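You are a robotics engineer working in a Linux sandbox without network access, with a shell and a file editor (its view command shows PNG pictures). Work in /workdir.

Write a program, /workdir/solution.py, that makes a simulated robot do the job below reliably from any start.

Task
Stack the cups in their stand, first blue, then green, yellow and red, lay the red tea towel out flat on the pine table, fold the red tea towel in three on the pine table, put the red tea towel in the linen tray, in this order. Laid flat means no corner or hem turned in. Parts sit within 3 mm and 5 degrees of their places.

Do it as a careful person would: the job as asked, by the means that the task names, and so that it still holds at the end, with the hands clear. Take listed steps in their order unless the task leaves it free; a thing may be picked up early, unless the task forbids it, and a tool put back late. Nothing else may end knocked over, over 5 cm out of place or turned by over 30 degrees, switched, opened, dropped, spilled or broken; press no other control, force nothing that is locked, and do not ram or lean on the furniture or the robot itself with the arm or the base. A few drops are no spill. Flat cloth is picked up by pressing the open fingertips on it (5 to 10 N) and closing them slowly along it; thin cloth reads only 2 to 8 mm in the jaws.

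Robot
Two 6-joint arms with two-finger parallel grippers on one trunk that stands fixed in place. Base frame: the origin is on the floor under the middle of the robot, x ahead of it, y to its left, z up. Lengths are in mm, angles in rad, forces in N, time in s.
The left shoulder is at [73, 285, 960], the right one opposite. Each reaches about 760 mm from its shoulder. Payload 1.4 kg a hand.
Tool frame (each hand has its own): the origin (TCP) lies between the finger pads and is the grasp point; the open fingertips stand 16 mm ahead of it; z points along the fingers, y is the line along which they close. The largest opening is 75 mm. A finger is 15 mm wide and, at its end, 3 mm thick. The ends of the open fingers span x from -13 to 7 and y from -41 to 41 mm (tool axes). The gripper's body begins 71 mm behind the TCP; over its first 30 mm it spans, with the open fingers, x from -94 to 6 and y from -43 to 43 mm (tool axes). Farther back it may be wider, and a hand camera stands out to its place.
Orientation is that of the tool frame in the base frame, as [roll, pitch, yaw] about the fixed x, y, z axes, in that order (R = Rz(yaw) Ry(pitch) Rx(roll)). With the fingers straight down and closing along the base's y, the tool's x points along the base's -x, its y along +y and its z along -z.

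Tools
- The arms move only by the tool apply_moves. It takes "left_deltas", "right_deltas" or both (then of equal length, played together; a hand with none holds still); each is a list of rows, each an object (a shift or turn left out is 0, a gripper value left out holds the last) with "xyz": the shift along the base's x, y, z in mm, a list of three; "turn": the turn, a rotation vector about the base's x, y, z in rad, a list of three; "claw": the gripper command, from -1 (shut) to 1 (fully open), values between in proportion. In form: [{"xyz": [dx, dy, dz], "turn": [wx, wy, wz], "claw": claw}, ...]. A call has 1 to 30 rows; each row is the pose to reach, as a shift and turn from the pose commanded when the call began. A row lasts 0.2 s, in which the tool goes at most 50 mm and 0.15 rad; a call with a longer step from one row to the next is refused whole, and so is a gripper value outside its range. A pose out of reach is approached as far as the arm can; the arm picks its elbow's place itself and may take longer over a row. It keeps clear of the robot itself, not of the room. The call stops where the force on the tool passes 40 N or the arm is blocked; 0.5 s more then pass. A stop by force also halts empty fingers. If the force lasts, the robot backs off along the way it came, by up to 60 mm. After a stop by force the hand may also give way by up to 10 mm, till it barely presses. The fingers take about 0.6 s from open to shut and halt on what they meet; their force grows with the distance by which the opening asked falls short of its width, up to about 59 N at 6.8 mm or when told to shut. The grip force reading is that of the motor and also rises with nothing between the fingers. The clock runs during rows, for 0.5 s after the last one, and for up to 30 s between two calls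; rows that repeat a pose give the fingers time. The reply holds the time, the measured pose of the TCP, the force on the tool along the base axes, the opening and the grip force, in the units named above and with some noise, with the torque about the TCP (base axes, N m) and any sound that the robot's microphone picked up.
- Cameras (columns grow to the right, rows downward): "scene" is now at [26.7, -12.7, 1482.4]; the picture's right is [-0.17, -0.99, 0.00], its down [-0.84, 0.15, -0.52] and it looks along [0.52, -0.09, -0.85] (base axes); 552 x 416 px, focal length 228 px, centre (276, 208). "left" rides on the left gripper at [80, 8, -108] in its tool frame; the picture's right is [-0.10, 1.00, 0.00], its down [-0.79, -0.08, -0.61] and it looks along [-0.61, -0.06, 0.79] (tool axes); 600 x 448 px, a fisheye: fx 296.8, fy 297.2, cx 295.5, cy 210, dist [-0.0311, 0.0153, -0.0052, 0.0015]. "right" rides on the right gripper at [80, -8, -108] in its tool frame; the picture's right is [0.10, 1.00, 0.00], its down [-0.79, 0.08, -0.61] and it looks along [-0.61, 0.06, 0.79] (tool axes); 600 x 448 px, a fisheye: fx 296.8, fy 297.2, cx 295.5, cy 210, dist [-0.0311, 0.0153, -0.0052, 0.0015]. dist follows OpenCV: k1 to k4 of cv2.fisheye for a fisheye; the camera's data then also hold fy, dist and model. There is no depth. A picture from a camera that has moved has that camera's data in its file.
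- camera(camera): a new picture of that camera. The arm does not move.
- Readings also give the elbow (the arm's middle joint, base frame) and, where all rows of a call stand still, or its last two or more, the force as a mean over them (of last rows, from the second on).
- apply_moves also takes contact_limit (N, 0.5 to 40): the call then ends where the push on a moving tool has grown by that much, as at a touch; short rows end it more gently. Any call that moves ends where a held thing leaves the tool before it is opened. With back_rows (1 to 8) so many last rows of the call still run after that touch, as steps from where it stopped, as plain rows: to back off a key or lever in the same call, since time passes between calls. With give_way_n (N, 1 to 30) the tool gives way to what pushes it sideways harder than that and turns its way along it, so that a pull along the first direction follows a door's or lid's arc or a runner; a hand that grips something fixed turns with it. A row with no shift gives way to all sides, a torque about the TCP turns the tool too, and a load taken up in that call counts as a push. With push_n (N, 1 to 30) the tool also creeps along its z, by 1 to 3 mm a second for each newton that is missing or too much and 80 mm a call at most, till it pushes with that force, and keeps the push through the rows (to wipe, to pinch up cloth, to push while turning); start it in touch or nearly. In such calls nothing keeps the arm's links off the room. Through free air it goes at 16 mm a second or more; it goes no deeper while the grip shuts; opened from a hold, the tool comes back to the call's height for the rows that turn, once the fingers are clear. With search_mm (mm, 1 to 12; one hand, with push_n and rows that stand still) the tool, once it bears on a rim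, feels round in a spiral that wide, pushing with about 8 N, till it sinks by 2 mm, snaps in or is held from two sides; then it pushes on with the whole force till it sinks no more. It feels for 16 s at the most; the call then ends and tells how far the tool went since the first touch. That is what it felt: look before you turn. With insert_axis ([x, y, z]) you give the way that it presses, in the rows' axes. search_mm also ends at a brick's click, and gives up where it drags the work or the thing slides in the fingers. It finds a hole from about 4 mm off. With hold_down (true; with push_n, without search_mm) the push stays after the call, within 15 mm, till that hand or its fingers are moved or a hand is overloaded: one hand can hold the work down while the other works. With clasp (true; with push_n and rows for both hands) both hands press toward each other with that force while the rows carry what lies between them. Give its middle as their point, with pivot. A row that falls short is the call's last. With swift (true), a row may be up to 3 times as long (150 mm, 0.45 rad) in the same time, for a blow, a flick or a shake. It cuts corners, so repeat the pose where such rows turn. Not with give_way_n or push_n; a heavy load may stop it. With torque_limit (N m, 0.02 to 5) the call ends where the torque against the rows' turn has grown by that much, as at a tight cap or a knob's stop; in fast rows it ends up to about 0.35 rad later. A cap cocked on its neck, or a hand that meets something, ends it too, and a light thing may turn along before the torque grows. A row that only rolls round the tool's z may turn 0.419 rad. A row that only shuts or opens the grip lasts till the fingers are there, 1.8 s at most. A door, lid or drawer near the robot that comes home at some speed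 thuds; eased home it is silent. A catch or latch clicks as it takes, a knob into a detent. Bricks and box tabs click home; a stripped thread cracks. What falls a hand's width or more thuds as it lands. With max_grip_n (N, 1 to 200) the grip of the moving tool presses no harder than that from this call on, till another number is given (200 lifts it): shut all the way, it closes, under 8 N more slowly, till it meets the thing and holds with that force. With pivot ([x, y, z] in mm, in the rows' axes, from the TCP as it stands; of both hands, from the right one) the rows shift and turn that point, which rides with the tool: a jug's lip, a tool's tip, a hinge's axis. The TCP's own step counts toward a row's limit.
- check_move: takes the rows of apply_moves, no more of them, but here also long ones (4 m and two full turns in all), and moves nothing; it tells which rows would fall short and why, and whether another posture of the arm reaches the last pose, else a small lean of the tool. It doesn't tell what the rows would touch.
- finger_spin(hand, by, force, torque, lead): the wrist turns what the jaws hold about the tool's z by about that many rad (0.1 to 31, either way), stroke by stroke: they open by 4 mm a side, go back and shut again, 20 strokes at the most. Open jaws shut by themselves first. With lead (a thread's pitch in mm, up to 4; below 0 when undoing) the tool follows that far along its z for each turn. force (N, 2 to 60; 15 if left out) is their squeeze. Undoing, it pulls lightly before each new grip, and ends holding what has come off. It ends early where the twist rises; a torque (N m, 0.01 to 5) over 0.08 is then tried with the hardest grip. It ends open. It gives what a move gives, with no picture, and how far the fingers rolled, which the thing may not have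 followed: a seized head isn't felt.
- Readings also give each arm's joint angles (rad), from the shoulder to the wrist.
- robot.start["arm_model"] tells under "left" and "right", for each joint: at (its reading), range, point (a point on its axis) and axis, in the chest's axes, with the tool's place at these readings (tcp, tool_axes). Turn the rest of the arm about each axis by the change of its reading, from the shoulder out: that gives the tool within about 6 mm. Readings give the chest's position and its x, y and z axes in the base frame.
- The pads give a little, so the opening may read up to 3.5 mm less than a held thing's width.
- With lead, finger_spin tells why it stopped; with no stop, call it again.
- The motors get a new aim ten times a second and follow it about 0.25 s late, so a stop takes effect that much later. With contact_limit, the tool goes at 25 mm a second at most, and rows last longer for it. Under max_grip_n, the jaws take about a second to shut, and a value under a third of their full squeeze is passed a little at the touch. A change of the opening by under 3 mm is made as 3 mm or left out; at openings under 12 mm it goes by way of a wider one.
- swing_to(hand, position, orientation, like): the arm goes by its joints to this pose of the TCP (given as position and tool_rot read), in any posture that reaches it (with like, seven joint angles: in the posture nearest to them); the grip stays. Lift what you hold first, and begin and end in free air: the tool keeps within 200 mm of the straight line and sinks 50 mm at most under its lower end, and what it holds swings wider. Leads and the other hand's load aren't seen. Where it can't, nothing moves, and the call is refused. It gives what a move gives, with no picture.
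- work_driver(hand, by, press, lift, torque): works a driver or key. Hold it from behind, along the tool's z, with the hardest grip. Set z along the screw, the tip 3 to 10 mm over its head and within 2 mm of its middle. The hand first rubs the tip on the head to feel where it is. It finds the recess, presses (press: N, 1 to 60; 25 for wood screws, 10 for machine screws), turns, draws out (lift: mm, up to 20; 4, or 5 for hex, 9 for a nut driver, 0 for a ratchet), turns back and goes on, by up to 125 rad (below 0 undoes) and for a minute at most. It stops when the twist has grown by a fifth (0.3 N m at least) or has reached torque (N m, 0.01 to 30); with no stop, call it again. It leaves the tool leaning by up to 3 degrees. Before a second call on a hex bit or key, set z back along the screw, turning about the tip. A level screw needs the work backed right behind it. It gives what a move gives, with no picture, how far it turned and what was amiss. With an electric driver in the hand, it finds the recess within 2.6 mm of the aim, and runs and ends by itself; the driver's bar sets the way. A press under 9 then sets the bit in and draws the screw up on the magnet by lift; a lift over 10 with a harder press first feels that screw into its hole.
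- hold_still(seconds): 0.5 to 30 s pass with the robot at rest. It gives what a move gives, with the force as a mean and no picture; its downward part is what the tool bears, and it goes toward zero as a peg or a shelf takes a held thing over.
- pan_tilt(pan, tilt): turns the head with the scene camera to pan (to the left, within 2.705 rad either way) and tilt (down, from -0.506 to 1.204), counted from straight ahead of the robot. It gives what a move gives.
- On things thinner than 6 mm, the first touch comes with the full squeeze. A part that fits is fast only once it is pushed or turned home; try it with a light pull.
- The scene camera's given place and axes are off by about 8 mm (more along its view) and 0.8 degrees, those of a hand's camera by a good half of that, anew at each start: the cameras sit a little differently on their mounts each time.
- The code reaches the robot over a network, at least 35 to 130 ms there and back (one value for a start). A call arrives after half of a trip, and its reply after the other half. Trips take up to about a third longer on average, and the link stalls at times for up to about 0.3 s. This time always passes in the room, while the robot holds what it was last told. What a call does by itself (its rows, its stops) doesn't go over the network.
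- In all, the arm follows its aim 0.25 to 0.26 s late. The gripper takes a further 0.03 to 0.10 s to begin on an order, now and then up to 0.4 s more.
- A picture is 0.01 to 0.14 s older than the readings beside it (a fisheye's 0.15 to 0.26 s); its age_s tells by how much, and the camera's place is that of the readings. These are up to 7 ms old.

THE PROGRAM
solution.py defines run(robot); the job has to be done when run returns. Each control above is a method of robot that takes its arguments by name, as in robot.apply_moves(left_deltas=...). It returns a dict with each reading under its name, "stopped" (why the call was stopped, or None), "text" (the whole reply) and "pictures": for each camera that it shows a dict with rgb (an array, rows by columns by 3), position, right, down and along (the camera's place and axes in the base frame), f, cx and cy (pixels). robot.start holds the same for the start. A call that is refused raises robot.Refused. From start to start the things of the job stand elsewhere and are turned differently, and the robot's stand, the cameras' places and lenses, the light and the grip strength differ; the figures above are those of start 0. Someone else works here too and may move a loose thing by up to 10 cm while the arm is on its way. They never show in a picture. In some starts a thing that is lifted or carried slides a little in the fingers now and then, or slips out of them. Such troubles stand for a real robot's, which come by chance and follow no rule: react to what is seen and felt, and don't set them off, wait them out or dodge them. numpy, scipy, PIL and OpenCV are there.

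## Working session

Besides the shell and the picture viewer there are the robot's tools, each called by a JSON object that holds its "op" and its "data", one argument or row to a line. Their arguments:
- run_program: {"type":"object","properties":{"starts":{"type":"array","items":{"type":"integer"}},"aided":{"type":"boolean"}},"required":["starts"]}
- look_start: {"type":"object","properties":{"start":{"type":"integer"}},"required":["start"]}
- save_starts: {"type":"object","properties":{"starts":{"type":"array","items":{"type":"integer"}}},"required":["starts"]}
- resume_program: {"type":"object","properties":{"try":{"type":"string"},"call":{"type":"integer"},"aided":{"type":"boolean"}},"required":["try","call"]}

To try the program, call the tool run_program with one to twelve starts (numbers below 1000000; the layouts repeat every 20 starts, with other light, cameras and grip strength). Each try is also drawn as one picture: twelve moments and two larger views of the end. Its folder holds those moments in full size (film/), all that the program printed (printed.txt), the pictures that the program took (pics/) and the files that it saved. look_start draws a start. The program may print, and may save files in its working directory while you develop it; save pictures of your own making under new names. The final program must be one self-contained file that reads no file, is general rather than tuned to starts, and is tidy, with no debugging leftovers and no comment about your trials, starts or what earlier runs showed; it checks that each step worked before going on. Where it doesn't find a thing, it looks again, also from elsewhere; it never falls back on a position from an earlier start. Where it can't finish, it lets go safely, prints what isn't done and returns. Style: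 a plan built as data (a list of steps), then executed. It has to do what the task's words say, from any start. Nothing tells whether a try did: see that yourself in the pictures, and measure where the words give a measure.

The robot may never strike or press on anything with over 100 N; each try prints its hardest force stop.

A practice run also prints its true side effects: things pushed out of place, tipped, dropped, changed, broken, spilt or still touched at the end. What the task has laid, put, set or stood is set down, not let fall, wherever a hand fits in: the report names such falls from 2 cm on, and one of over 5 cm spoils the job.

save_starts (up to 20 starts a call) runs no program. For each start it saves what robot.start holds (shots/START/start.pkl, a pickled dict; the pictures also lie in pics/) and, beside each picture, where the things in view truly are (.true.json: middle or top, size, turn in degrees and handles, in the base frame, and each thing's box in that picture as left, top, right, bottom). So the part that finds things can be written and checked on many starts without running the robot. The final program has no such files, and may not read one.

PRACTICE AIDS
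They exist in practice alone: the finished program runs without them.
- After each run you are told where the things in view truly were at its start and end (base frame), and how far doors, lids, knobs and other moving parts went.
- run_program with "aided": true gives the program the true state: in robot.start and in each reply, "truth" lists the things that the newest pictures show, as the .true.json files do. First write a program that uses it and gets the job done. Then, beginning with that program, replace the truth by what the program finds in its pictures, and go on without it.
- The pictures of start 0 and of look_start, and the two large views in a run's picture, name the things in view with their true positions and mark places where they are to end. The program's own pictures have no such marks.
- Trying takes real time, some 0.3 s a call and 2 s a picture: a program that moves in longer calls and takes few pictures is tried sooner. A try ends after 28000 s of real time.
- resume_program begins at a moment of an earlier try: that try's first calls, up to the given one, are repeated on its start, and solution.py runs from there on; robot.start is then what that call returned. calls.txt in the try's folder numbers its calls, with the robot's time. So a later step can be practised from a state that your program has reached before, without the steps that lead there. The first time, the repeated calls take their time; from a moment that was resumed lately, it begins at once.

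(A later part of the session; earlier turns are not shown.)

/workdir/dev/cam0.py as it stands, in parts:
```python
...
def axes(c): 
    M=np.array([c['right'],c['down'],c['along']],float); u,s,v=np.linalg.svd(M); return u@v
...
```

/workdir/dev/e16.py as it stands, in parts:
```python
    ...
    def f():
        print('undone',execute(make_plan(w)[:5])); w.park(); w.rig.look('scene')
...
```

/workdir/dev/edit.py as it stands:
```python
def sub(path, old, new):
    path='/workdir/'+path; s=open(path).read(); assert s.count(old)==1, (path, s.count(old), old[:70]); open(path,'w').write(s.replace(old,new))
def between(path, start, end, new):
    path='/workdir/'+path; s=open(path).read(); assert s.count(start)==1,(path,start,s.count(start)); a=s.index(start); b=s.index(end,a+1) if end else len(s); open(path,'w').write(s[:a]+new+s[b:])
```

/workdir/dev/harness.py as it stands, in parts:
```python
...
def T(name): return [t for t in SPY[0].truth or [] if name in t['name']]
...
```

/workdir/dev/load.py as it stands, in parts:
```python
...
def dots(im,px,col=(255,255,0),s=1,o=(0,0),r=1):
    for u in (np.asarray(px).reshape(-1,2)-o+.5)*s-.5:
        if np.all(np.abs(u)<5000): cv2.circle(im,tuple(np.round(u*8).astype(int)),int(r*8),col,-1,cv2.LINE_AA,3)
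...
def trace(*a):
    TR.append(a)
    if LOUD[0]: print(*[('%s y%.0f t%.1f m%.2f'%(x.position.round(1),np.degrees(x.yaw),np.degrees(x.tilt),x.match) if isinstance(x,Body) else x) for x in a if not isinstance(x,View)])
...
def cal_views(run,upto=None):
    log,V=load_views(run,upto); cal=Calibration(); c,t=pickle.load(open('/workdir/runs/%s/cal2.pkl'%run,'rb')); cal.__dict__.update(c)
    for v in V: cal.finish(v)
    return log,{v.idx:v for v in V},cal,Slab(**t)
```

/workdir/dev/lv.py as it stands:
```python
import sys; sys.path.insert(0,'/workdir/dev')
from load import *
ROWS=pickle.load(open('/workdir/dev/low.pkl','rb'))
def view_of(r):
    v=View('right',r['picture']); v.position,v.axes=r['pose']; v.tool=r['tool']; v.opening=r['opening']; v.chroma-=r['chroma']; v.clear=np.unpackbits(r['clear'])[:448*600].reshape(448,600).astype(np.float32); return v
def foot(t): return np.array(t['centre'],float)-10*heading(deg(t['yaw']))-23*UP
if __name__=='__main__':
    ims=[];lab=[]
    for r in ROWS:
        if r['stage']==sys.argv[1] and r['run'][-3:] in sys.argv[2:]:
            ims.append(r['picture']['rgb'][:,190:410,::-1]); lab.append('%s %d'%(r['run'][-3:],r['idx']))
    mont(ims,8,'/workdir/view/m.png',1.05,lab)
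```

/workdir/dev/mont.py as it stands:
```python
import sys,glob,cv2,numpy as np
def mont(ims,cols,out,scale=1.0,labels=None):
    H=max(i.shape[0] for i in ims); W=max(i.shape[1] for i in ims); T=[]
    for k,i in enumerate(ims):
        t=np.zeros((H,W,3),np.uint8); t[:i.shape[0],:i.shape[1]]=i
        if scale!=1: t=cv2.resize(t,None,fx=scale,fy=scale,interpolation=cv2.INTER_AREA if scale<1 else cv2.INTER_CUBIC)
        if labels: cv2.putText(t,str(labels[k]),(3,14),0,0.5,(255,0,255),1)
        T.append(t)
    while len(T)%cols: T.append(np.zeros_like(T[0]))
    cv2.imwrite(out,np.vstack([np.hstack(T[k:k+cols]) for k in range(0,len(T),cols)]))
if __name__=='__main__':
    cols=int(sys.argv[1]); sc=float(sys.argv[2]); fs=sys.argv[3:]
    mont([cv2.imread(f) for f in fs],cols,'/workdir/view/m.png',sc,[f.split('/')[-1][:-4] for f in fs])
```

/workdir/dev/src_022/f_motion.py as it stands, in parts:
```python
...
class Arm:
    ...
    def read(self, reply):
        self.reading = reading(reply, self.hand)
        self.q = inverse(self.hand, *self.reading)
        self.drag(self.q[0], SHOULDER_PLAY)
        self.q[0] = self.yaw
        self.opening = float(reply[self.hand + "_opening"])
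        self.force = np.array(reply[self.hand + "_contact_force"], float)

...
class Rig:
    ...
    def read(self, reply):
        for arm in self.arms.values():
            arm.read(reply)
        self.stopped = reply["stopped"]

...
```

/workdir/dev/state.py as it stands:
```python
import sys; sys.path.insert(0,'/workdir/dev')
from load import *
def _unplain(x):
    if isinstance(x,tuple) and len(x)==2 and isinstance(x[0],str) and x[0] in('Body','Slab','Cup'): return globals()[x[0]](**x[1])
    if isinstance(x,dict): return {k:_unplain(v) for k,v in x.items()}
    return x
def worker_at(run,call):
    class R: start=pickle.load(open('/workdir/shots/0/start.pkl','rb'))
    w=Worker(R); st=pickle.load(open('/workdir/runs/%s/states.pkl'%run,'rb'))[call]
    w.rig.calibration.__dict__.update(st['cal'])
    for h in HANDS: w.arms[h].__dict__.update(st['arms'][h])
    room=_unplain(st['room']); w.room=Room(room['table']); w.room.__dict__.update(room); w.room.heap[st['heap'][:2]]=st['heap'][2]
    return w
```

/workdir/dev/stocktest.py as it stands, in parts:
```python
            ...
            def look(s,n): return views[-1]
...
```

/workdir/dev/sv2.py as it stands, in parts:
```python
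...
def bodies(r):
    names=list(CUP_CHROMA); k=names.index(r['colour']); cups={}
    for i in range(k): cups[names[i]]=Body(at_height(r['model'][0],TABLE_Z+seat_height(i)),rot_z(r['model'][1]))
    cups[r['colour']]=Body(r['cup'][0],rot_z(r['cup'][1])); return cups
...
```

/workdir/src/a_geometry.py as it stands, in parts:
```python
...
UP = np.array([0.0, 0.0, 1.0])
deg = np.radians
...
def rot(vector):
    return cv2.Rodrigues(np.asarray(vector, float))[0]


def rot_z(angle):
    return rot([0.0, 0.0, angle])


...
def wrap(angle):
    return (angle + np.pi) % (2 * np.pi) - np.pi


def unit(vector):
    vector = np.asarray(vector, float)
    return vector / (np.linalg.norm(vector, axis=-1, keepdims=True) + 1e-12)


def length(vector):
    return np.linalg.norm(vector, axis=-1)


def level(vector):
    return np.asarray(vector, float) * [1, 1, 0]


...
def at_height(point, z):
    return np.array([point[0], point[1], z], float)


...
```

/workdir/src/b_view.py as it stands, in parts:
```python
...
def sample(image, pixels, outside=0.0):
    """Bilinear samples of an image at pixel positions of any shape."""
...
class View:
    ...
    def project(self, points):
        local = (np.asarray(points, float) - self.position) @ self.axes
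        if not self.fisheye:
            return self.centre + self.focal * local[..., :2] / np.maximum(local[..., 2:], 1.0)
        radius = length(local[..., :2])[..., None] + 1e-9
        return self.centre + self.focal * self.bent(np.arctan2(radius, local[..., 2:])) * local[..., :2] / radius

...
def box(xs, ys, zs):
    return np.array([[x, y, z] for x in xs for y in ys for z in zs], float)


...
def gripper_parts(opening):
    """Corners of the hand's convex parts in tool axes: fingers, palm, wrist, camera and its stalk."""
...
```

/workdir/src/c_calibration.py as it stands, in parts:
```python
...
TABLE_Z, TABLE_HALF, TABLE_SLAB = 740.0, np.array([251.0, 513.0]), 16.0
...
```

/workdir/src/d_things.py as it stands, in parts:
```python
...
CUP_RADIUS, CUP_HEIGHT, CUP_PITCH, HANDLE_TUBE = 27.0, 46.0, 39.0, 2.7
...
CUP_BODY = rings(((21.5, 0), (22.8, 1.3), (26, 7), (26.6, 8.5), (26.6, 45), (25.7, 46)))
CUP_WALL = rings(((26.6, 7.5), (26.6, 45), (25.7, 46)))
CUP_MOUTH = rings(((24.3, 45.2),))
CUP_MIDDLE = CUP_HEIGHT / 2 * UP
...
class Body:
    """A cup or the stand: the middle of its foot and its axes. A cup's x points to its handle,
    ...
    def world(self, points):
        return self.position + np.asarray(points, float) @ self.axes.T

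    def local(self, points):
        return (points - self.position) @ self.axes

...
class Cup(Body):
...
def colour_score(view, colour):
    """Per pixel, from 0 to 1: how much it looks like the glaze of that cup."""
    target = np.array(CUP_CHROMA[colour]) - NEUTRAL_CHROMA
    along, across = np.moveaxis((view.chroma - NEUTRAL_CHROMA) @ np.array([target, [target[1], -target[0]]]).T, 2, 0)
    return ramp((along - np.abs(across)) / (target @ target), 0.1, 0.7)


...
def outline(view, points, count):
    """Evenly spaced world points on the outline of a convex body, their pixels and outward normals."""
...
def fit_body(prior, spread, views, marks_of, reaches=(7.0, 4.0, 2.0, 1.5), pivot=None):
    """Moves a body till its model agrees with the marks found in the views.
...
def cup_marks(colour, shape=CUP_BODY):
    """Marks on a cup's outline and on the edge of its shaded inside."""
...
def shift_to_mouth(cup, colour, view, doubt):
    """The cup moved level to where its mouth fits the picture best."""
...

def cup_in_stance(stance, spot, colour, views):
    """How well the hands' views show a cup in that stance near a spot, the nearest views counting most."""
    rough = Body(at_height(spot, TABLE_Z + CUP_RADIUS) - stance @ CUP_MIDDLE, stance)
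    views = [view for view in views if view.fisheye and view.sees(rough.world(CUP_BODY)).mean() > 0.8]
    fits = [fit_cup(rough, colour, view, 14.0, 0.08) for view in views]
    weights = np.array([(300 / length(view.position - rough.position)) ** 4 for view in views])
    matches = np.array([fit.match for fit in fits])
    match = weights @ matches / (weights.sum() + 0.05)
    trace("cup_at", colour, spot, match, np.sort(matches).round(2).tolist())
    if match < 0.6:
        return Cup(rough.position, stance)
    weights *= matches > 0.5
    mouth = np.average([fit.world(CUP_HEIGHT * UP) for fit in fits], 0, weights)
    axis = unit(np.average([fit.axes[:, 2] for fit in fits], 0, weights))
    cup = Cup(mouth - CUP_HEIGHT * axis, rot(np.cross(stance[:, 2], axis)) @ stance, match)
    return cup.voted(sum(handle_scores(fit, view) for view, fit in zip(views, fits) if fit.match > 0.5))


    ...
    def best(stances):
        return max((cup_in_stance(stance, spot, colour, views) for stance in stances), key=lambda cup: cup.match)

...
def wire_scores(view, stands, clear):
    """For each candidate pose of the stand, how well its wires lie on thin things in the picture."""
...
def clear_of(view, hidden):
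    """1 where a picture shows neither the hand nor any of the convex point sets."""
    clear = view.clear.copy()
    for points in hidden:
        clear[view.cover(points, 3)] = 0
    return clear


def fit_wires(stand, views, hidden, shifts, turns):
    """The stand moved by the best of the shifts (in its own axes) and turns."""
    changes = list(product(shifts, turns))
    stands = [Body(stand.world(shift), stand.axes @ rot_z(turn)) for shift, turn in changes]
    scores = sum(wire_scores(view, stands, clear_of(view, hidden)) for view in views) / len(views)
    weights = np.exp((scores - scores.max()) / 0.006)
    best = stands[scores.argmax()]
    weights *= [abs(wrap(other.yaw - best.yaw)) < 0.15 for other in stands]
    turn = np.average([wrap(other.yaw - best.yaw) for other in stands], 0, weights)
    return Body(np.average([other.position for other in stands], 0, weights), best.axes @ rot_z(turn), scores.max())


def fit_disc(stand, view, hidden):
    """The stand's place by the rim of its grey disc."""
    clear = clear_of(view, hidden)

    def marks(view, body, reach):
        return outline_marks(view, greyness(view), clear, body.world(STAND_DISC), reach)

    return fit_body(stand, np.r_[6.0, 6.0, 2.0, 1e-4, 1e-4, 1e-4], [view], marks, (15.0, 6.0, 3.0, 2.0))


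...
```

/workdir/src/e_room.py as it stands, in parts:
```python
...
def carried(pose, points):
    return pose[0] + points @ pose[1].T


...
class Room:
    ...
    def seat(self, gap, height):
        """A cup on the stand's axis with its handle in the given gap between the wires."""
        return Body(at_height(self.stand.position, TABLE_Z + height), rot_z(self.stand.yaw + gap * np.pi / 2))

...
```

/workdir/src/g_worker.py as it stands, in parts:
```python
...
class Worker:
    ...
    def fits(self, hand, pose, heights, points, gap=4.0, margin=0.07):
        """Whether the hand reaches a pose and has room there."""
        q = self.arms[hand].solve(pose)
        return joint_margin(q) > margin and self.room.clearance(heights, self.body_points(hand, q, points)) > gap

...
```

```bash
cd /workdir; cat > dev/backset.py <<'E'
exec(open('/workdir/dev/state.py').read())
import re
vec=lambda l:[np.array(x.split(),float) for x in re.findall(r'\[([-\d. ]+)\]',l)]
rows=[]
for pat in sys.argv[1:]:
  for d in sorted(glob.glob('/workdir/runs/%s*'%pat)):
    run=d.split('/')[-1]; L=open(d+'/trace.txt').read().splitlines(); R=[]; low=False
    for l in L:
        p=l.split()
        if len(p)<3: continue
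        if p[2]=='ADVANCE': low=False
        if p[2]=='lower': low=True
        if p[2]=='see' and low and 't0.0 m0.00' in l:
            R.append(dict(run=run,idx=int(p[0]),colour=p[3],seat=(vec(l)[0],deg(float(re.findall(r'y(-?\d+)',l)[0]))))); low=False
    if not R: continue
    log,V,cal,table=cal_views(run,{r['idx']-k for r in R for k in(0,1)})
    for r in R:
        v=V[r['idx']] if r['idx'] in V and V[r['idx']].name=='right' else V[r['idx']-1]; T=v.truth or []; s=[t for t in T if 'stand' in t['name']]
        if not s: continue
        r['stand']=s[0]; r['pile']=sorted([t for t in T if 'stacking' in t['name'] and length(level(np.array(t['centre'])-s[0]['centre']))<30],key=lambda t:t['centre'][2])
        r['chroma']=cal.tint['right']; r['picture']=v.picture; r['pose']=(v.position,v.axes); r['tool']=v.tool; r['clear']=np.packbits(v.clear>0); r['opening']=v.opening
        rows.append(r)
pickle.dump(rows,open('/workdir/dev/back.pkl','wb')); print(len(rows))
E
python3 dev/backset.py 037 039 040
cat > dev/bv.py <<'E'
from lv import view_of,foot
from load import *
ROWS=pickle.load(open('/workdir/dev/back.pkl','rb'))
def sits(seat,colour,view):
    start=shift_to_mouth(seat,colour,view,6.0); fits=[]
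    for pitch in deg([0,8,-8]):
        guess=Body(start.position,start.axes@rot([0,pitch,0])); guess.position=start.world(CUP_HEIGHT*UP)-guess.axes@(CUP_HEIGHT*UP)
        fits.append(fit_body(guess,np.r_[4,4,4,.08,.08,1e-4],[view],cup_marks(colour,CUP_WALL),(4.,2.,1.5),CUP_HEIGHT*UP))
    return max(fits,key=lambda f:f.match),fits
if __name__=='__main__':
  ims=[];lab=[]
  for r in ROWS:
    v=view_of(r); seat=Body(r['seat'][0],rot_z(r['seat'][1])); c,fits=sits(seat,r['colour'],v); t=np.degrees(seat.axes.T@c.axes[:,2])[:2]
    print(r['run'],r['idx'],r['colour'],r['pile'][-1]['tilt'],t.round(1),seat.local(c.position).round(1),['%.2f'%f.match for f in fits])
    if r['pile'][-1]['tilt']>1 or length(t)>3:
        px=v.project(seat.world(25*UP)); s=3; M=np.array([[-s,0,150+s*px[0]],[0,-s,150+s*px[1]]]); im=cv2.warpAffine(v.rgb[...,::-1].copy(),M,(300,300),flags=cv2.INTER_CUBIC); T=lambda p:p@M[:,:2].T+M[:,2]
        dots(im,T(outline(v,c.world(CUP_WALL),40)[1]),(255,255,255)); dots(im,T(v.project(c.world(CUP_MOUTH[::2]))),(255,255,0)); ims.append(im); lab.append('%s %d t%d %s'%(r['run'][-3:],r['idx'],r['pile'][-1]['tilt'],t.round(0)))
  mont(ims,6,'/workdir/view/m.png',1,lab)
E
cd dev; python3 bv.py | cut -c10-
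```

```text
67
140 127 blue 0 [-2.4  0.3] [-0.2 -1.9 -0.4] ['0.78', '0.58', '0.54']
140 160 green 0 [-1.2  0.2] [ 0.9 -2.1 -0.9] ['0.73', '0.58', '0.73']
140 180 yellow 0 [-1.8 -0.4] [-1.2  2.2 -0.9] ['0.63', '0.63', '0.67']
140 204 red 0 [-1.   0.4] [-1.  -0.7 -0.2] ['0.77', '0.68', '0.98']
141 65 blue 0 [-1.8  1.1] [ 3.9 -0.1 -0.3] ['0.78', '0.60', '0.78']
141 100 green 0 [-2.1  0.5] [ 5.9 -3.   1.5] ['0.78', '0.60', '0.86']
141 133 yellow 0 [-2.3 -0.3] [4.6 1.2 1.4] ['0.83', '0.62', '0.82']
141 171 red 0 [-1.8  0.2] [ 2.1 -1.5  1.3] ['0.97', '0.79', '0.97']
142 99 blue 7 [-6.   2.7] [ 3.4 -4.3 -0.7] ['0.39', '0.38', '0.69']
142 130 green 6 [ 2.8 -1.7] [3.1 5.  1. ] ['0.32', '0.29', '0.23']
142 186 yellow 11 [-6.9  2.8] [11.  -3.1  4.2] ['0.32', '0.32', '0.54']
142 251 red 11 [-9.5 -0.5] [11.2  4.2  3.2] ['0.52', '0.36', '0.56']
143 83 blue 0 [-1.2  0.2] [-11.9   0.3  -1.3] ['0.82', '0.60', '0.50']
143 115 green 0 [-0.9  0.1] [-13.4  -0.1  -0.7] ['0.80', '0.62', '0.57']
143 256 yellow 0 [-2.   0.5] [-6.  -2.8  1. ] ['0.88', '0.66', '0.64']
143 290 red 0 [-2.3  0.1] [-2.5 -1.3  2.3] ['0.91', '0.69', '0.70']
144 110 blue 7 [-7.7  1.2] [11.1 -4.4 -0.2] ['0.46', '0.40', '0.62']
144 133 green 6 [14.2  0.5] [-16.5   0.7   2.3] ['0.48', '0.60', '0.50']
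144 165 yellow 5 [-9.5  1.4] [11.9 -4.3  3.1] ['0.34', '0.37', '0.50']
144 198 red 27 [-6.7 -0. ] [-0.3  0.7  0.9] ['0.53', '0.48', '0.54']
145 71 blue 0 [-2.1 -0.3] [-12.6  -3.    0.9] ['0.76', '0.59', '0.71']
145 103 green 0 [5.9 0.3] [-15.1   1.2  -0.3] ['0.62', '0.62', '0.57']
145 136 yellow 0 [6.4 0.1] [-15.6   1.9   0.1] ['0.62', '0.62', '0.54']
145 155 red 0 [-7.3  0.5] [-1.6 -0.4  1.1] ['0.62', '0.62', '0.77']
147 88 blue 0 [-1.1  0. ] [-12.4  -2.2  -0.1] ['0.81', '0.58', '0.80']
147 121 green 0 [-1.2  0.1] [-9.2  1.4  1. ] ['0.76', '0.62', '0.59']
147 153 yellow 0 [-2.1 -0.2] [-1.8  2.1  2.8] ['0.85', '0.62', '0.58']
147 189 red 0 [-1.9 -0.1] [-3.3  1.1  3. ] ['0.88', '0.65', '0.58']
148 198 blue 0 [-1.2  0.2] [-3.2  1.2  0.7] ['0.62', '0.62', '0.62']
148 255 green 0 [-1.4 -0.2] [ 2.5 -3.8  1.9] ['0.80', '0.62', '0.81']
148 292 yellow 0 [-1.7 -0.6] [-9.7 -1.  -0.3] ['0.81', '0.63', '0.65']
148 326 red 0 [-1.7  0.2] [-1.5 -1.9  1.3] ['0.90', '0.68', '0.88']
149 93 blue 0 [5.9 1.3] [-1.9  1.2 -2.6] ['0.52', '0.57', '0.48']
149 124 green 0 [-1.6  0.5] [5.  3.  0.6] ['0.59', '0.57', '0.62']
149 271 yellow 180 [-5.8  1.3] [-8.6 -3.4 -1.6] ['0.53', '0.53', '0.85']
150 160 blue 0 [-2.  1.] [-1.7  3.4 -0.2] ['0.65', '0.56', '0.48']
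150 194 green 0 [-2.2 -0.1] [-8.9  1.3 -0.2] ['0.78', '0.60', '0.57']
150 215 yellow 0 [-2.5  0.8] [1.2 1.3 2.1] ['0.91', '0.63', '0.83']
150 249 red 0 [-1.   1.1] [-3.9  0.6  0.8] ['0.68', '0.67', '0.92']
151 59 blue 0 [7.1 1.4] [-8.8 -5.   0.2] ['0.56', '0.62', '0.48']
151 91 green 0 [6.1 0.8] [-15.4  -0.1   0.5] ['0.64', '0.62', '0.62']
151 126 yellow 0 [0.4 1.3] [-6.9  0.3  1.1] ['0.77', '0.62', '0.54']
151 190 red 0 [-6.8  0. ] [2.7 1.1 1.8] ['0.62', '0.61', '0.67']
160 178 blue 0 [5.9 0.5] [-3.5 -1.3 -2.7] ['0.48', '0.54', '0.48']
160 211 green 0 [-1.1  0.1] [ 1.1 -3.7 -1.5] ['0.71', '0.61', '0.69']
160 234 yellow 0 [-2.6  0.2] [ 1.1 -5.8 -1.1] ['0.66', '0.55', '0.73']
160 254 red 0 [-0.3 -0.5] [-3.   0.5 -0.4] ['0.88', '0.63', '0.88']
161 67 blue 0 [-1.8 -0.3] [-5.2  3.6 -1.1] ['0.80', '0.60', '0.50']
161 109 green 0 [-2.  -0.6] [-1.4  4.   0.6] ['0.79', '0.61', '0.68']
161 150 yellow 0 [-2.   0.3] [-2.5 -1.5  0.5] ['0.87', '0.64', '0.88']
161 196 red 0 [-0.2  0.2] [-3.7  0.5 -0.4] ['0.75', '0.67', '0.68']
162 77 blue 0 [-2.2  0.6] [-11.4  -1.5   0.3] ['0.78', '0.58', '0.50']
162 119 green 0 [-2.2  0.5] [-10.5  -0.5   0.9] ['0.74', '0.59', '0.58']
162 166 yellow 0 [-2.4  0.3] [-7.8 -1.3  1.1] ['0.77', '0.62', '0.62']
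162 194 red 0 [-2.6  0.6] [-1.9 -1.8  3.1] ['0.88', '0.65', '0.65']
164 89 blue 0 [7.2 0.8] [-4.6 -2.9  1.3] ['0.55', '0.56', '0.50']
164 117 green 0 [-0.8  0.4] [-10.4  -3.6   1.1] ['0.79', '0.62', '0.61']
164 179 yellow 0 [-1.8 -0.4] [0.2 1.  3.9] ['0.84', '0.61', '0.54']
164 219 red 0 [-2.4  0.4] [-0.8  0.5  2.7] ['0.44', '0.60', '0.71']
166 86 blue 0 [-1.3 -0.2] [-15.3   0.2  -1.8] ['0.86', '0.59', '0.76']
166 114 green 0 [-1.5 -0.5] [-10.3   2.   -0.2] ['0.79', '0.60', '0.66']
166 180 yellow 0 [-1.9  0.5] [-10.1  -2.2   0.3] ['0.82', '0.65', '0.82']
166 221 red 0 [-1.9  1.1] [-3.9  1.9  1.8] ['0.68', '0.66', '0.78']
172 113 blue 0 [-1.2 -0.6] [-18.9   0.8  -0.4] ['0.87', '0.58', '0.50']
172 160 green 0 [-2.5 -1.4] [ 0.5 -1.7  2.4] ['0.64', '0.61', '0.85']
172 189 yellow 0 [-2.4 -0.4] [ 0.9 -0.1  3.3] ['0.78', '0.61', '0.89']
172 459 red 9 [-8.3 -2.1] [ 2.3 -4.9 -1. ] ['0.81', '0.70', '0.88']
```

View /workdir/view/m.png

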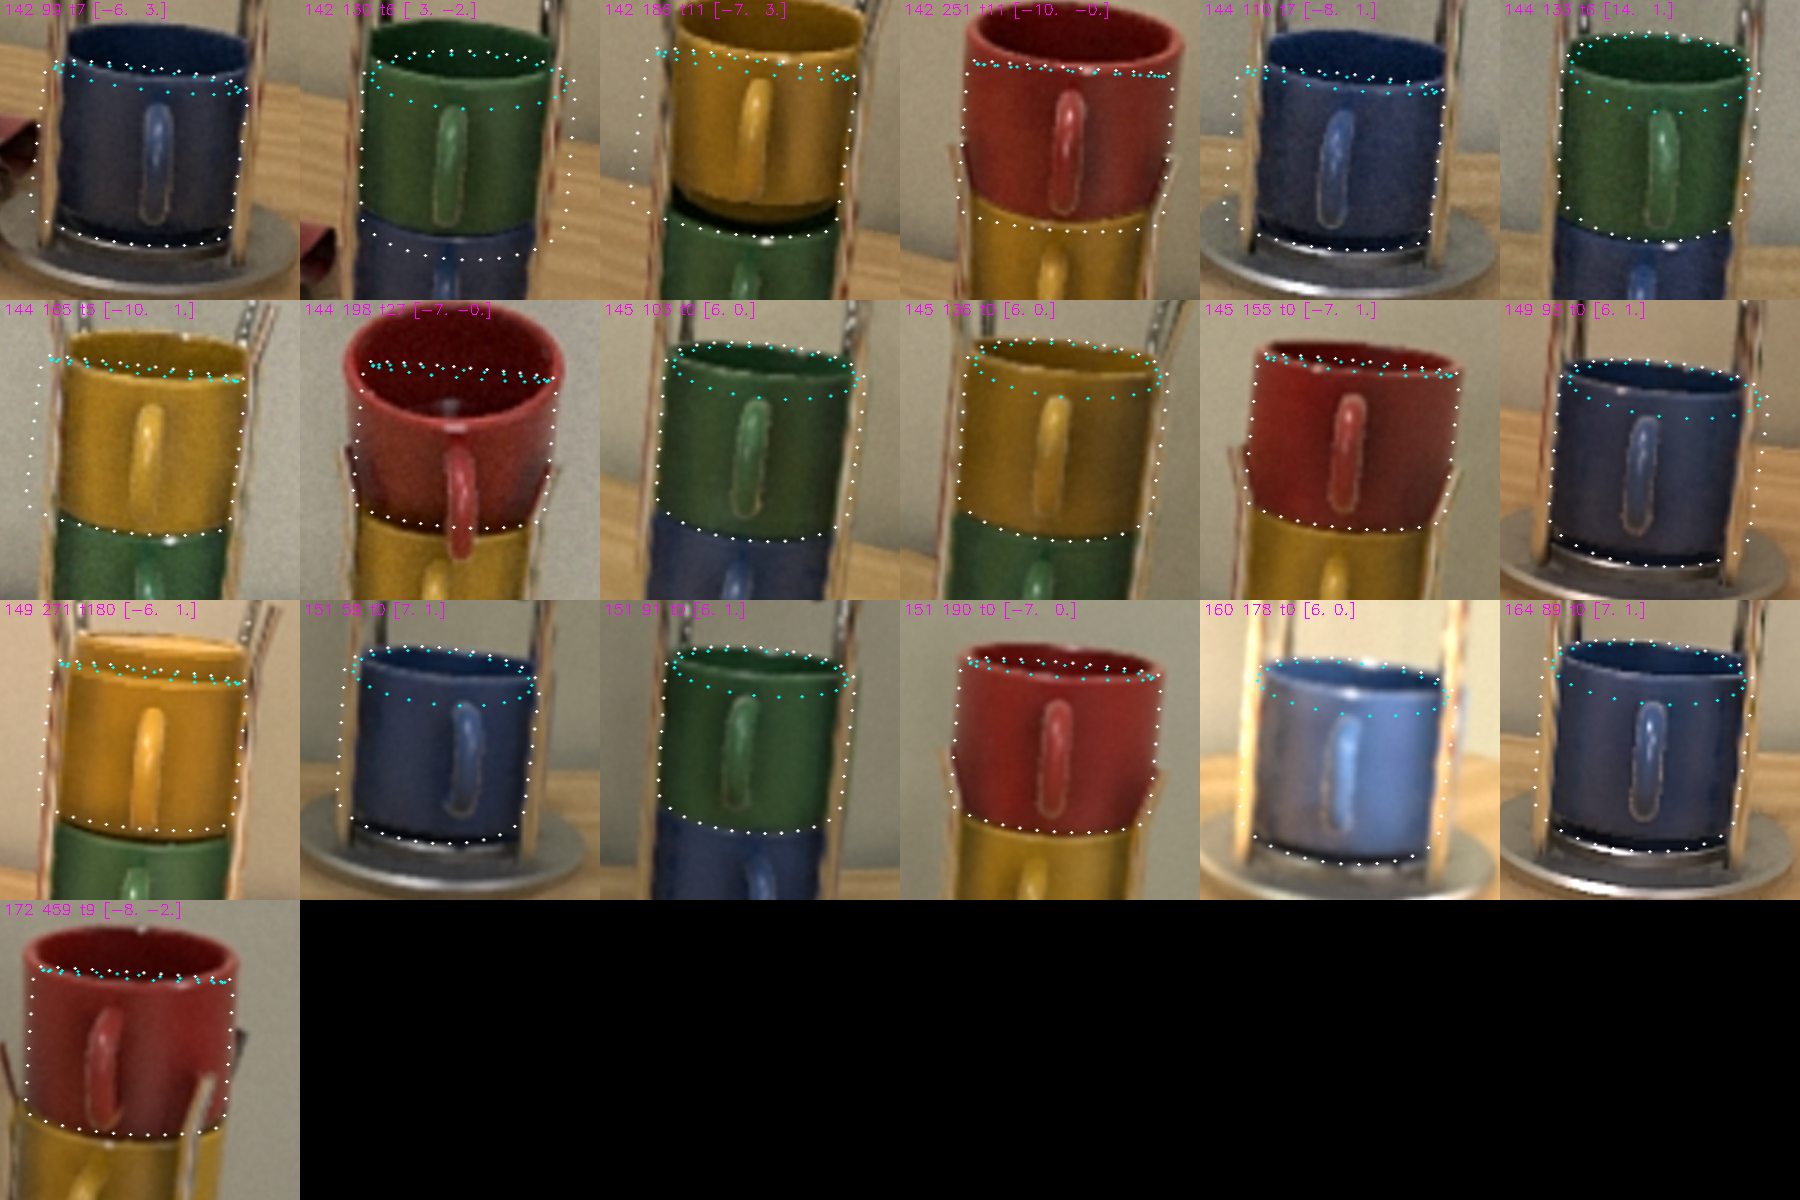

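```bash
cd /workdir; cat > dev/bv2.py <<'E'
from bv import *
def mouth_lean(cup,colour,view):
    shifts=box(np.arange(-9,9.1,.5),np.arange(-14,14.1,.5),[0])[:,None,:2]; best=[]
    glaze=colour_score(view,colour)
    for lean in box(deg(np.arange(-12,30.1,1.5)),deg(np.arange(-10,10.1,2.5)),[0]):
        top=Body(cup.world(CUP_HEIGHT*UP),cup.axes@rot(np.cross(UP,lean)))
        if unit(view.position-top.position)@top.axes[:,2]<.07: continue
        _,px,n=outline(view,top.world(CUP_MOUTH-CUP_HEIGHT*UP),32); n=1.2*n
        step=np.clip(sample(view.light,px+shifts+n)-sample(view.light,px+shifts-n),-.3,.3)*sample(glaze,px+shifts-1.5*n)
        s=step.mean(1); best.append((s.max(),lean,px+shifts[s.argmax()]))
    return max(best,key=lambda b:b[0])
if __name__=='__main__':
  ims=[];lab=[]
  for r in ROWS:
    v=view_of(r); seat=Body(r['seat'][0],rot_z(r['seat'][1])); t0=time.time(); sc,lean,px_=mouth_lean(seat,r['colour'],v); t=np.degrees(lean[:2])
    print(r['run'][-3:],r['colour'][0],r['pile'][-1]['tilt'],t.round(1),'%.2f'%sc,end=' | ')
    if r['pile'][-1]['tilt']>1 or length(t)>3 or sc<.1:
        px=v.project(seat.world(25*UP)); s=3; M=np.array([[-s,0,150+s*px[0]],[0,-s,170+s*px[1]]]); im=cv2.warpAffine(v.rgb[...,::-1].copy(),M,(300,250),flags=cv2.INTER_CUBIC); T=lambda p:p@M[:,:2].T+M[:,2]
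        dots(im,T(px_),(255,255,0)); ims.append(im); lab.append('%s %d t%d %s'%(r['run'][-3:],r['idx'],r['pile'][-1]['tilt'],t.round(0)))
  mont(ims,6,'/workdir/view/m.png',1,lab); print(time.time()-t0)
E
cd dev; python3 bv2.py
```

```text
140 b 0 [-4.5  0. ] 0.28 | 140 g 0 [-4.5  0. ] 0.25 | 140 y 0 [-4.5  0. ] 0.28 | 140 r 0 [-4.5  0. ] 0.29 | 141 b 0 [-1.5  0. ] 0.29 | 141 g 0 [-3.  0.] 0.28 | 141 y 0 [-3.  0.] 0.29 | 141 r 0 [-1.5  0. ] 0.30 | 142 b 7 [1.5 2.5] 0.29 | 142 g 6 [1.5 2.5] 0.29 | 142 y 11 [-1.5  0. ] 0.17 | 142 r 11 [7.5 0. ] 0.30 | 143 b 0 [-3.   2.5] 0.28 | 143 g 0 [-4.5  0. ] 0.26 | 143 y 0 [-4.5  0. ] 0.28 | 143 r 0 [-3.  0.] 0.29 | 144 b 7 [3. 0.] 0.29 | 144 g 6 [1.5 0. ] 0.29 | 144 y 5 [0. 0.] 0.29 | 144 r 27 [30.  -2.5] 0.30 | 145 b 0 [-6.  0.] 0.27 | 145 g 0 [-4.5  0. ] 0.25 | 145 y 0 [-4.5  0. ] 0.26 | 145 r 0 [-4.5  0. ] 0.28 | 147 b 0 [-3.  0.] 0.28 | 147 g 0 [-3.  0.] 0.26 | 147 y 0 [-3.  0.] 0.26 | 147 r 0 [-1.5  0. ] 0.30 | 148 b 0 [-3.  0.] 0.27 | 148 g 0 [-3.  0.] 0.27 | 148 y 0 [-3.  0.] 0.28 | 148 r 0 [-3.  0.] 0.29 | 149 b 0 [-3.  0.] 0.28 | 149 g 0 [-3.  0.] 0.28 | 149 y 180 [1.5 0. ] 0.21 | 150 b 0 [-4.5  0. ] 0.27 | 150 g 0 [-4.5  0. ] 0.27 | 150 y 0 [-4.5  0. ] 0.26 | 150 r 0 [-3.  0.] 0.29 | 151 b 0 [-3.  0.] 0.28 | 151 g 0 [-4.5  0. ] 0.25 | 151 y 0 [-4.5  0. ] 0.27 | 151 r 0 [-4.5  0. ] 0.29 | 160 b 0 [-3.  0.] 0.26 | 160 g 0 [-4.5  0. ] 0.25 | 160 y 0 [-4.5  0. ] 0.26 | 160 r 0 [-4.5  0. ] 0.28 | 161 b 0 [-4.5  0. ] 0.28 | 161 g 0 [-3.  0.] 0.27 | 161 y 0 [-4.5  0. ] 0.27 | 161 r 0 [-3.  0.] 0.30 | 162 b 0 [-4.5  0. ] 0.28 | 162 g 0 [-6.  0.] 0.27 | 162 y 0 [-6.  0.] 0.27 | 162 r 0 [-3.  0.] 0.30 | 164 b 0 [-3.  0.] 0.28 | 164 g 0 [-3.  0.] 0.28 | 164 y 0 [-3.  0.] 0.29 | 164 r 0 [-3.  0.] 0.30 | 166 b 0 [-4.5  0. ] 0.28 | 166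 g 0 [-4.5  0. ] 0.28 | 166 y 0 [-4.5  0. ] 0.28 | 166 r 0 [-4.5  0. ] 0.29 | 172 b 0 [-4.5  0. ] 0.28 | 172 g 0 [-4.5  0. ] 0.24 | 172 y 0 [-4.5  0. ] 0.27 | 172 r 9 [ 4.5 -5. ] 0.30 | 1.103872299194336
```

View /workdir/view/m.png

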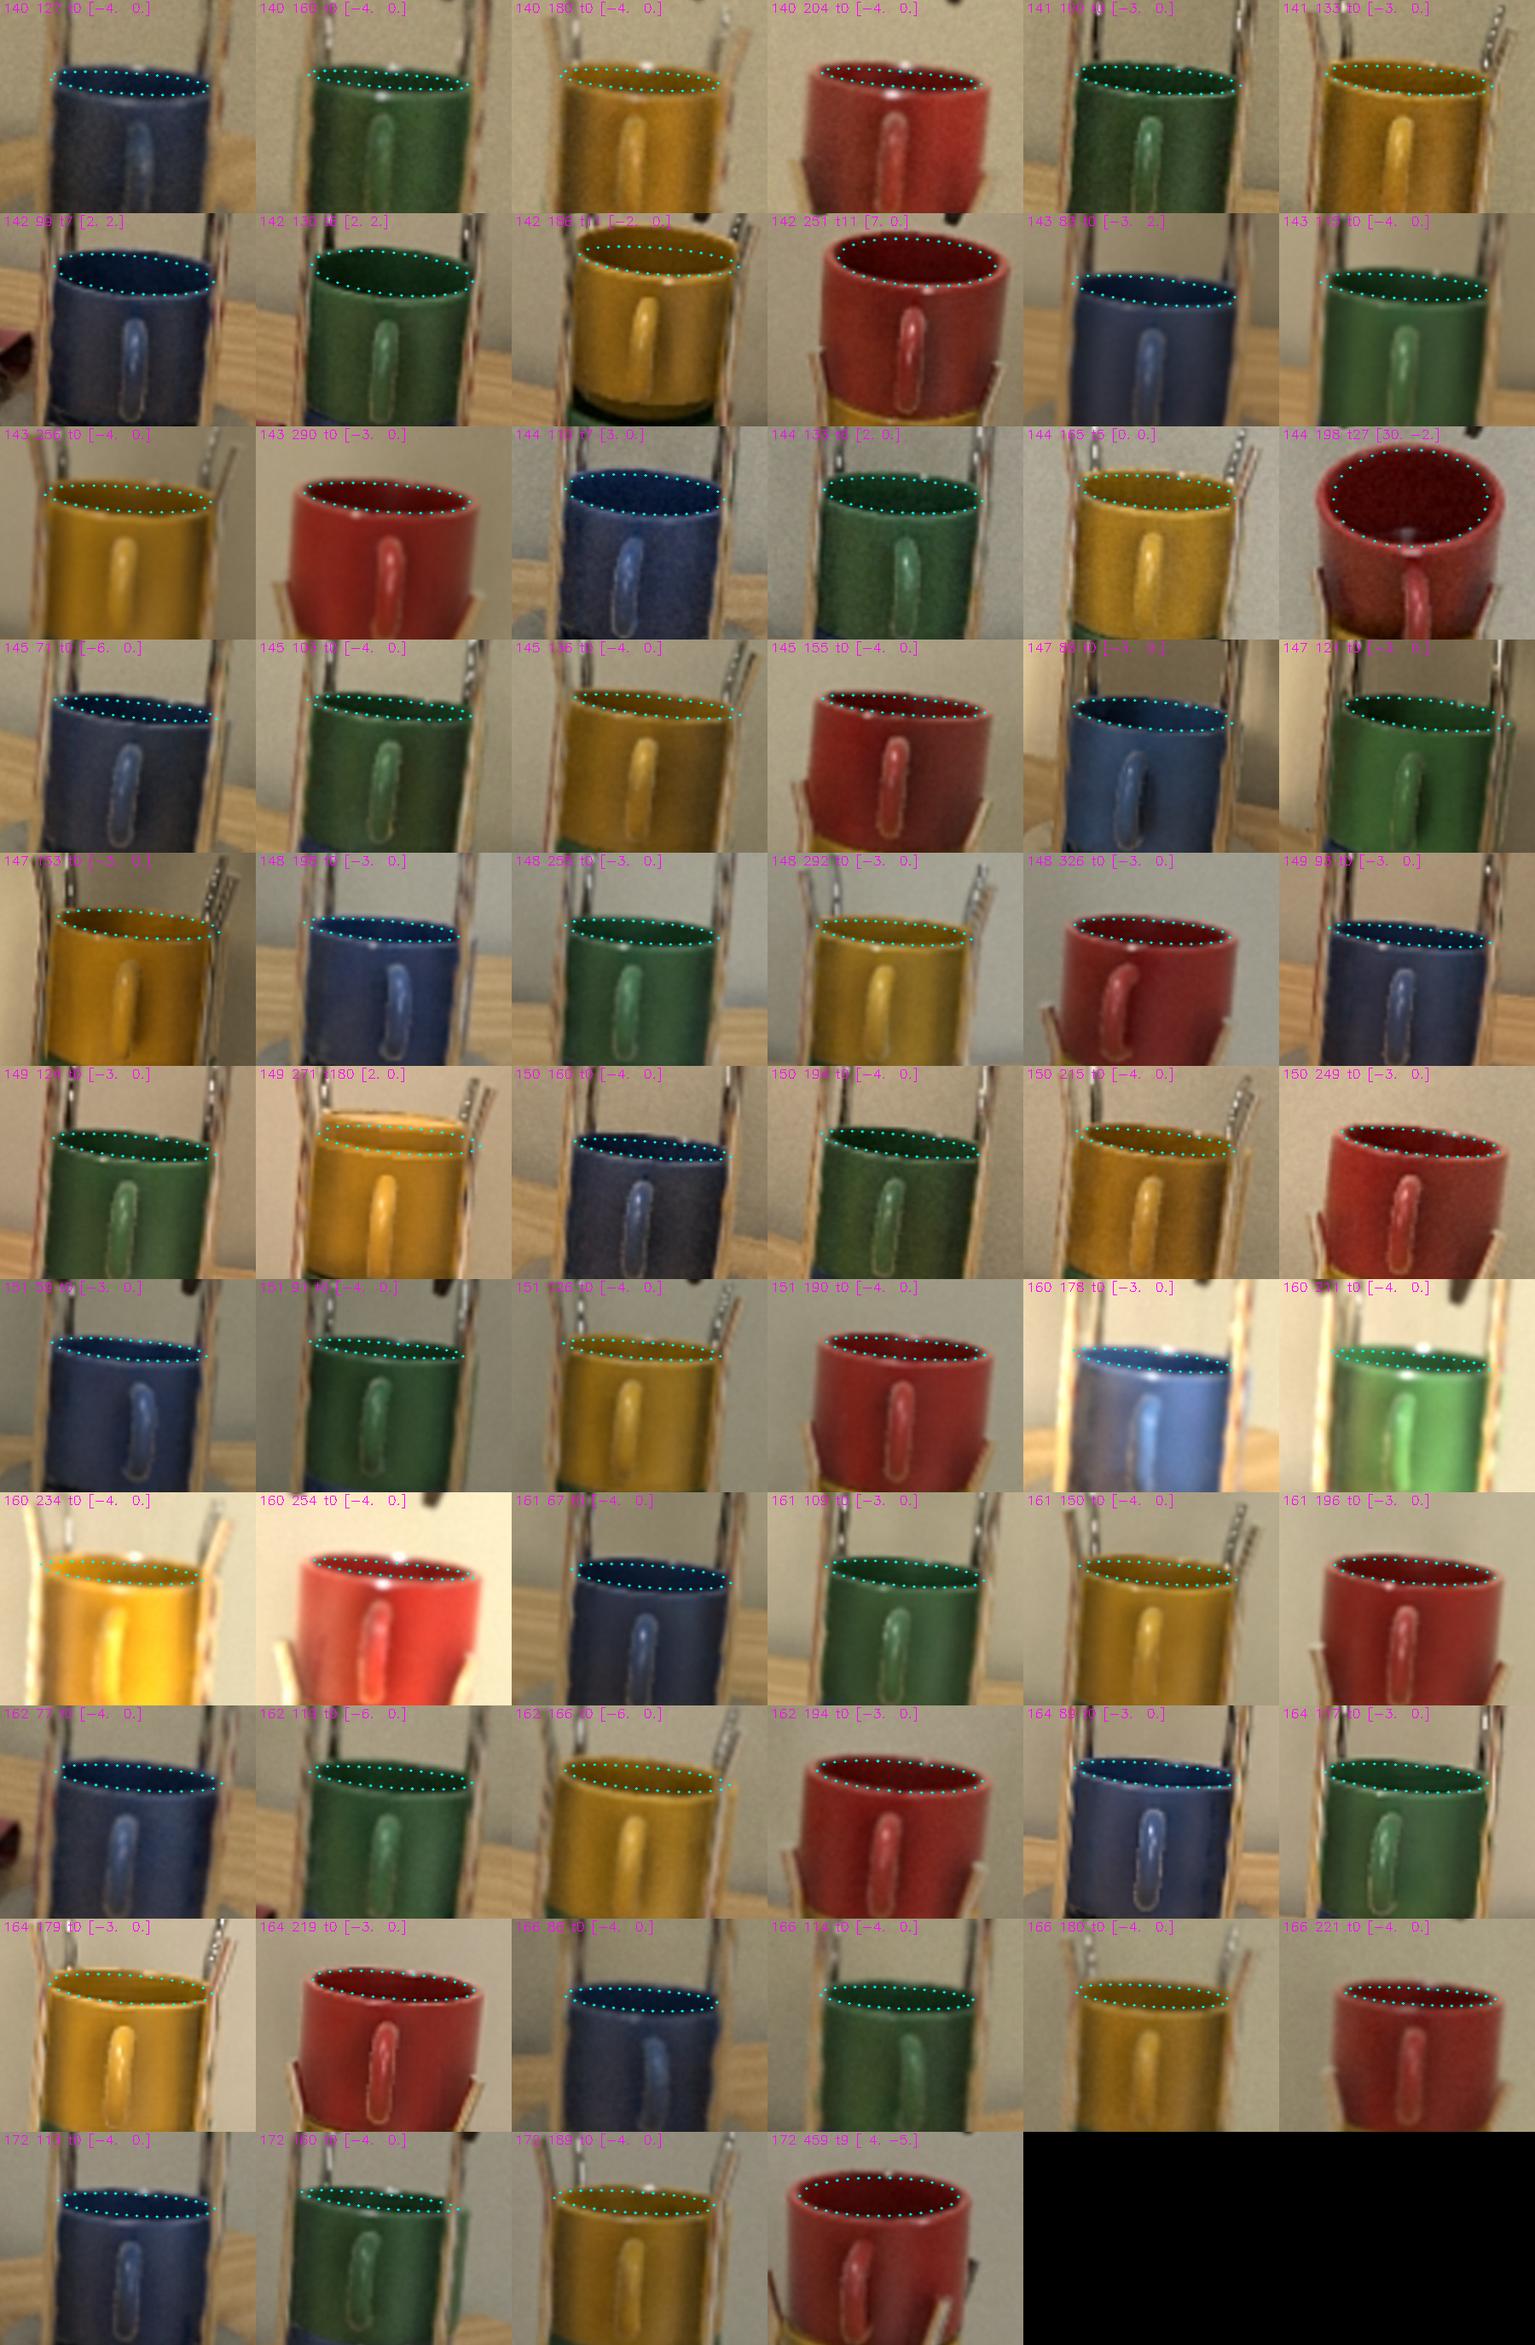

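```bash
cd /workdir; cp -r src src_bak_040; cat > dev/ed1.py <<'E'
from edit import *
D='/workdir/src/d_things.py'
sub(D,'''def cup_in_stance(''','''def mouth_lean(cup, view):
    """Which way and how far a cup leans, by the shape of its dark mouth in a slanting view, and how clear that is."""
    shifts, found = box(np.arange(-9, 9.1, 1.0), np.arange(-22, 22.1, 0.5), [0])[:, None, :2], []
    for lean in box(deg(np.arange(-12, 24.1, 1.5)), deg(np.arange(-9, 9.1, 3.0)), [0]):
        top = Body(cup.world(CUP_HEIGHT * UP), cup.axes @ rot(np.cross(UP, lean)))
        _, pixels, normals = outline(view, top.world(CUP_MOUTH - CUP_HEIGHT * UP), 32)
        step = sample(view.light, pixels + shifts + normals) - sample(view.light, pixels + shifts - normals)
        found.append((np.tanh(step / 0.25).mean(1).max(), lean))
    clearness, lean = max(found, key=lambda entry: entry[0])
    return lean, clearness


def cup_in_stance(''')
between(D,'def fit_wires(','def fit_disc(','''def fit_wires(stand, view, hidden, shifts, turns):
    """The stand moved by the best of the shifts and turns, which are given in its own axes."""
    changes = np.array(list(product(shifts, turns)))
    stands = [Body(stand.world(shift), stand.axes @ rot(turn)) for shift, turn in changes]
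    scores = wire_scores(view, stands, clear_of(view, hidden))
    shift, turn = np.average(changes, 0, np.exp((scores - scores.max()) / 0.006))
    return Body(stand.world(shift), stand.axes @ rot(turn), scores.max())


def centre_on_cups(view, cups):
    """Moves a distant view's camera across its line of sight till the cups' colours fill their outlines."""
    ray = unit(np.mean([cup.position for cup in cups.values()], 0) - view.position)
    aside, toward = unit(np.cross(ray, UP)), -CUP_RADIUS * unit(level(ray))
    span, heights = np.arange(-36, 36.1, 1.5), np.arange(10, 43, 8)[:, None] * UP
    shifts = box(span, span, [0])[:, None] @ np.array([aside, np.cross(aside, ray), ray])
    inside = np.vstack([toward @ rot_z(turn) + heights for turn in np.linspace(-1, 1, 7)])
    outside = np.vstack([heights + 33 * aside, heights - 33 * aside, toward - 5 * UP + np.linspace(-15 * aside, 15 * aside, 5)])
    scores = sum(sign * view.look(colour_score(view, colour), cup.position + points + shifts).mean(1)
                 for colour, cup in cups.items() for sign, points in ((1, inside), (-1, outside)))
    view.position = view.position - shifts[scores.argmax(), 0]


def off_axis(view, stand, cups):
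    """How far the last of the cups lies off the stand's axis, across the line of sight; None if unclear.
    Wires and disc in the same picture serve as the measure, so the camera's own errors drop out."""
    centre_on_cups(view, cups)
    colour, cup = list(cups.items())[-1]
    cup = fit_body(cup, np.r_[4.0, 4.0, 4.0, 0.02, 0.02, 1e-4], [view], cup_marks(colour), (5.0, 3.0, 2.0, 2.0), CUP_MIDDLE)
    ray = unit(level(stand.position - view.position))
    aside = np.cross(ray, UP)
    turns = [stand.axes.T @ (roll * ray + yaw * UP) for roll, yaw in product(deg(np.arange(-2, 2.1, 0.4)), deg(np.arange(-8, 8.1, 2)))]
    wires = fit_wires(stand, view, [], np.arange(-8, 8.1, 0.5)[:, None] * (aside @ stand.axes), turns)
    disc = fit_disc(wires, view, [cup.world(CUP_BODY) for cup in cups.values()])
    middle = cup.world(CUP_MIDDLE)
    axis = wires.world((middle[2] - TABLE_Z) * UP) + (disc.match > 0.8) * (disc.position - wires.position) / 2
    off = (middle - axis) @ np.cross(unit(level(middle - view.position)), UP)
    trace("side", colour, view, cup, wires, disc, off)
    return (off * aside, wires.yaw) if cup.match > 0.5 and wires.match > 0.1 else None


''')
E
cd dev; cat edit.py; python3 ed1.py; cat > sv9.py <<'E'
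from sv2 import *
E=[]
for r in ROWS:
    if r['stage']!=1: continue
    v=view_of(r); cups=bodies(r); v.clear=clear_of(v,[carried(r['right'][0],p) for p in gripper_parts(r['right'][1])[:5]]); k=len(cups)-1
    stand=Body(at_height(r['model'][0],TABLE_Z),rot_z(r['model'][1])); t0=time.time(); res=off_axis(v,stand,cups); _,_,_,cup,wires,disc,off=TR[-1]
    aside=np.cross(unit(level(stand.position-v.position)),UP); true=(foot(r['pile'][k])-r['stand']['centre'])@aside
    print(r['run'],r['colour'],'true %.1f err %.1f'%(true,off-true),'m %.2f %.2f %.2f'%(cup.match,wires.match,disc.match),'yaw err %.1f'%(np.degrees(wrap(4*(wires.yaw-deg(r['stand']['yaw']))))/4),'%.1fs'%(time.time()-t0)); E.append(off-true)
print(np.mean(E),np.std(E))
E
python3 sv9.py; cat > bv3.py <<'E'
from bv import *
A=[]
for r in ROWS:
    v=view_of(r); seat=Body(r['seat'][0],rot_z(r['seat'][1])); t0=time.time(); lean,sc=mouth_lean(seat,v); t=np.degrees(lean[:2])
    if r['pile'][-1]['tilt']: print(r['run'][-3:],r['colour'][0],r['pile'][-1]['tilt'],t.round(1),'%.2f'%sc)
    else: A.append([*t,sc])
print(np.mean(A,0),np.std(A,0),np.min(A,0),np.max(A,0),time.time()-t0)
E
python3 bv3.py
```

```text
def sub(path, old, new):
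    path='/workdir/'+path; s=open(path).read(); assert s.count(old)==1, (path, s.count(old), old[:70]); open(path,'w').write(s.replace(old,new))
def between(path, start, end, new):
    path='/workdir/'+path; s=open(path).read(); assert s.count(start)==1,(path,start,s.count(start)); a=s.index(start); b=s.index(end,a+1) if end else len(s); open(path,'w').write(s[:a]+new+s[b:])Traceback (most recent call last):
  File "/workdir/dev/ed1.py", line 3, in <module>
    sub(D,'''def cup_in_stance(''','''def mouth_lean(cup, view):
    ~~~^^^^^^^^^^^^^^^^^^^^^^^^^^^^^^^^^^^^^^^^^^^^^^^^^^^^^^^^^
        """Which way and how far a cup leans, by the shape of its dark mouth in a slanting view, and how clear that is."""
        ^^^^^^^^^^^^^^^^^^^^^^^^^^^^^^^^^^^^^^^^^^^^^^^^^^^^^^^^^^^^^^^^^^^^^^^^^^^^^^^^^^^^^^^^^^^^^^^^^^^^^^^^^^^^^^^^^^
    ...<9 lines>...
    
    
    def cup_in_stance(''')
    ^^^^^^^^^^^^^^^^^^^^^^
  File "/workdir/dev/edit.py", line 2, in sub
    path='/workdir/'+path; s=open(path).read(); assert s.count(old)==1, (path, s.count(old), old[:70]); open(path,'w').write(s.replace(old,new))
                             ~~~~^^^^^^
FileNotFoundError: [Errno 2] No such file or directory: '/workdir//workdir/src/d_things.py'
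Traceback (most recent call last):
  File "/workdir/dev/sv9.py", line 6, in <module>
    stand=Body(at_height(r['model'][0],TABLE_Z),rot_z(r['model'][1])); t0=time.time(); res=off_axis(v,stand,cups); _,_,_,cup,wires,disc,off=TR[-1]
                                                                                           ^^^^^^^^
NameError: name 'off_axis' is not defined
Traceback (most recent call last):
  File "/workdir/dev/bv3.py", line 4, in <module>
    v=view_of(r); seat=Body(r['seat'][0],rot_z(r['seat'][1])); t0=time.time(); lean,sc=mouth_lean(seat,v); t=np.degrees(lean[:2])
                                                                                       ^^^^^^^^^^
NameError: name 'mouth_lean' is not defined
```

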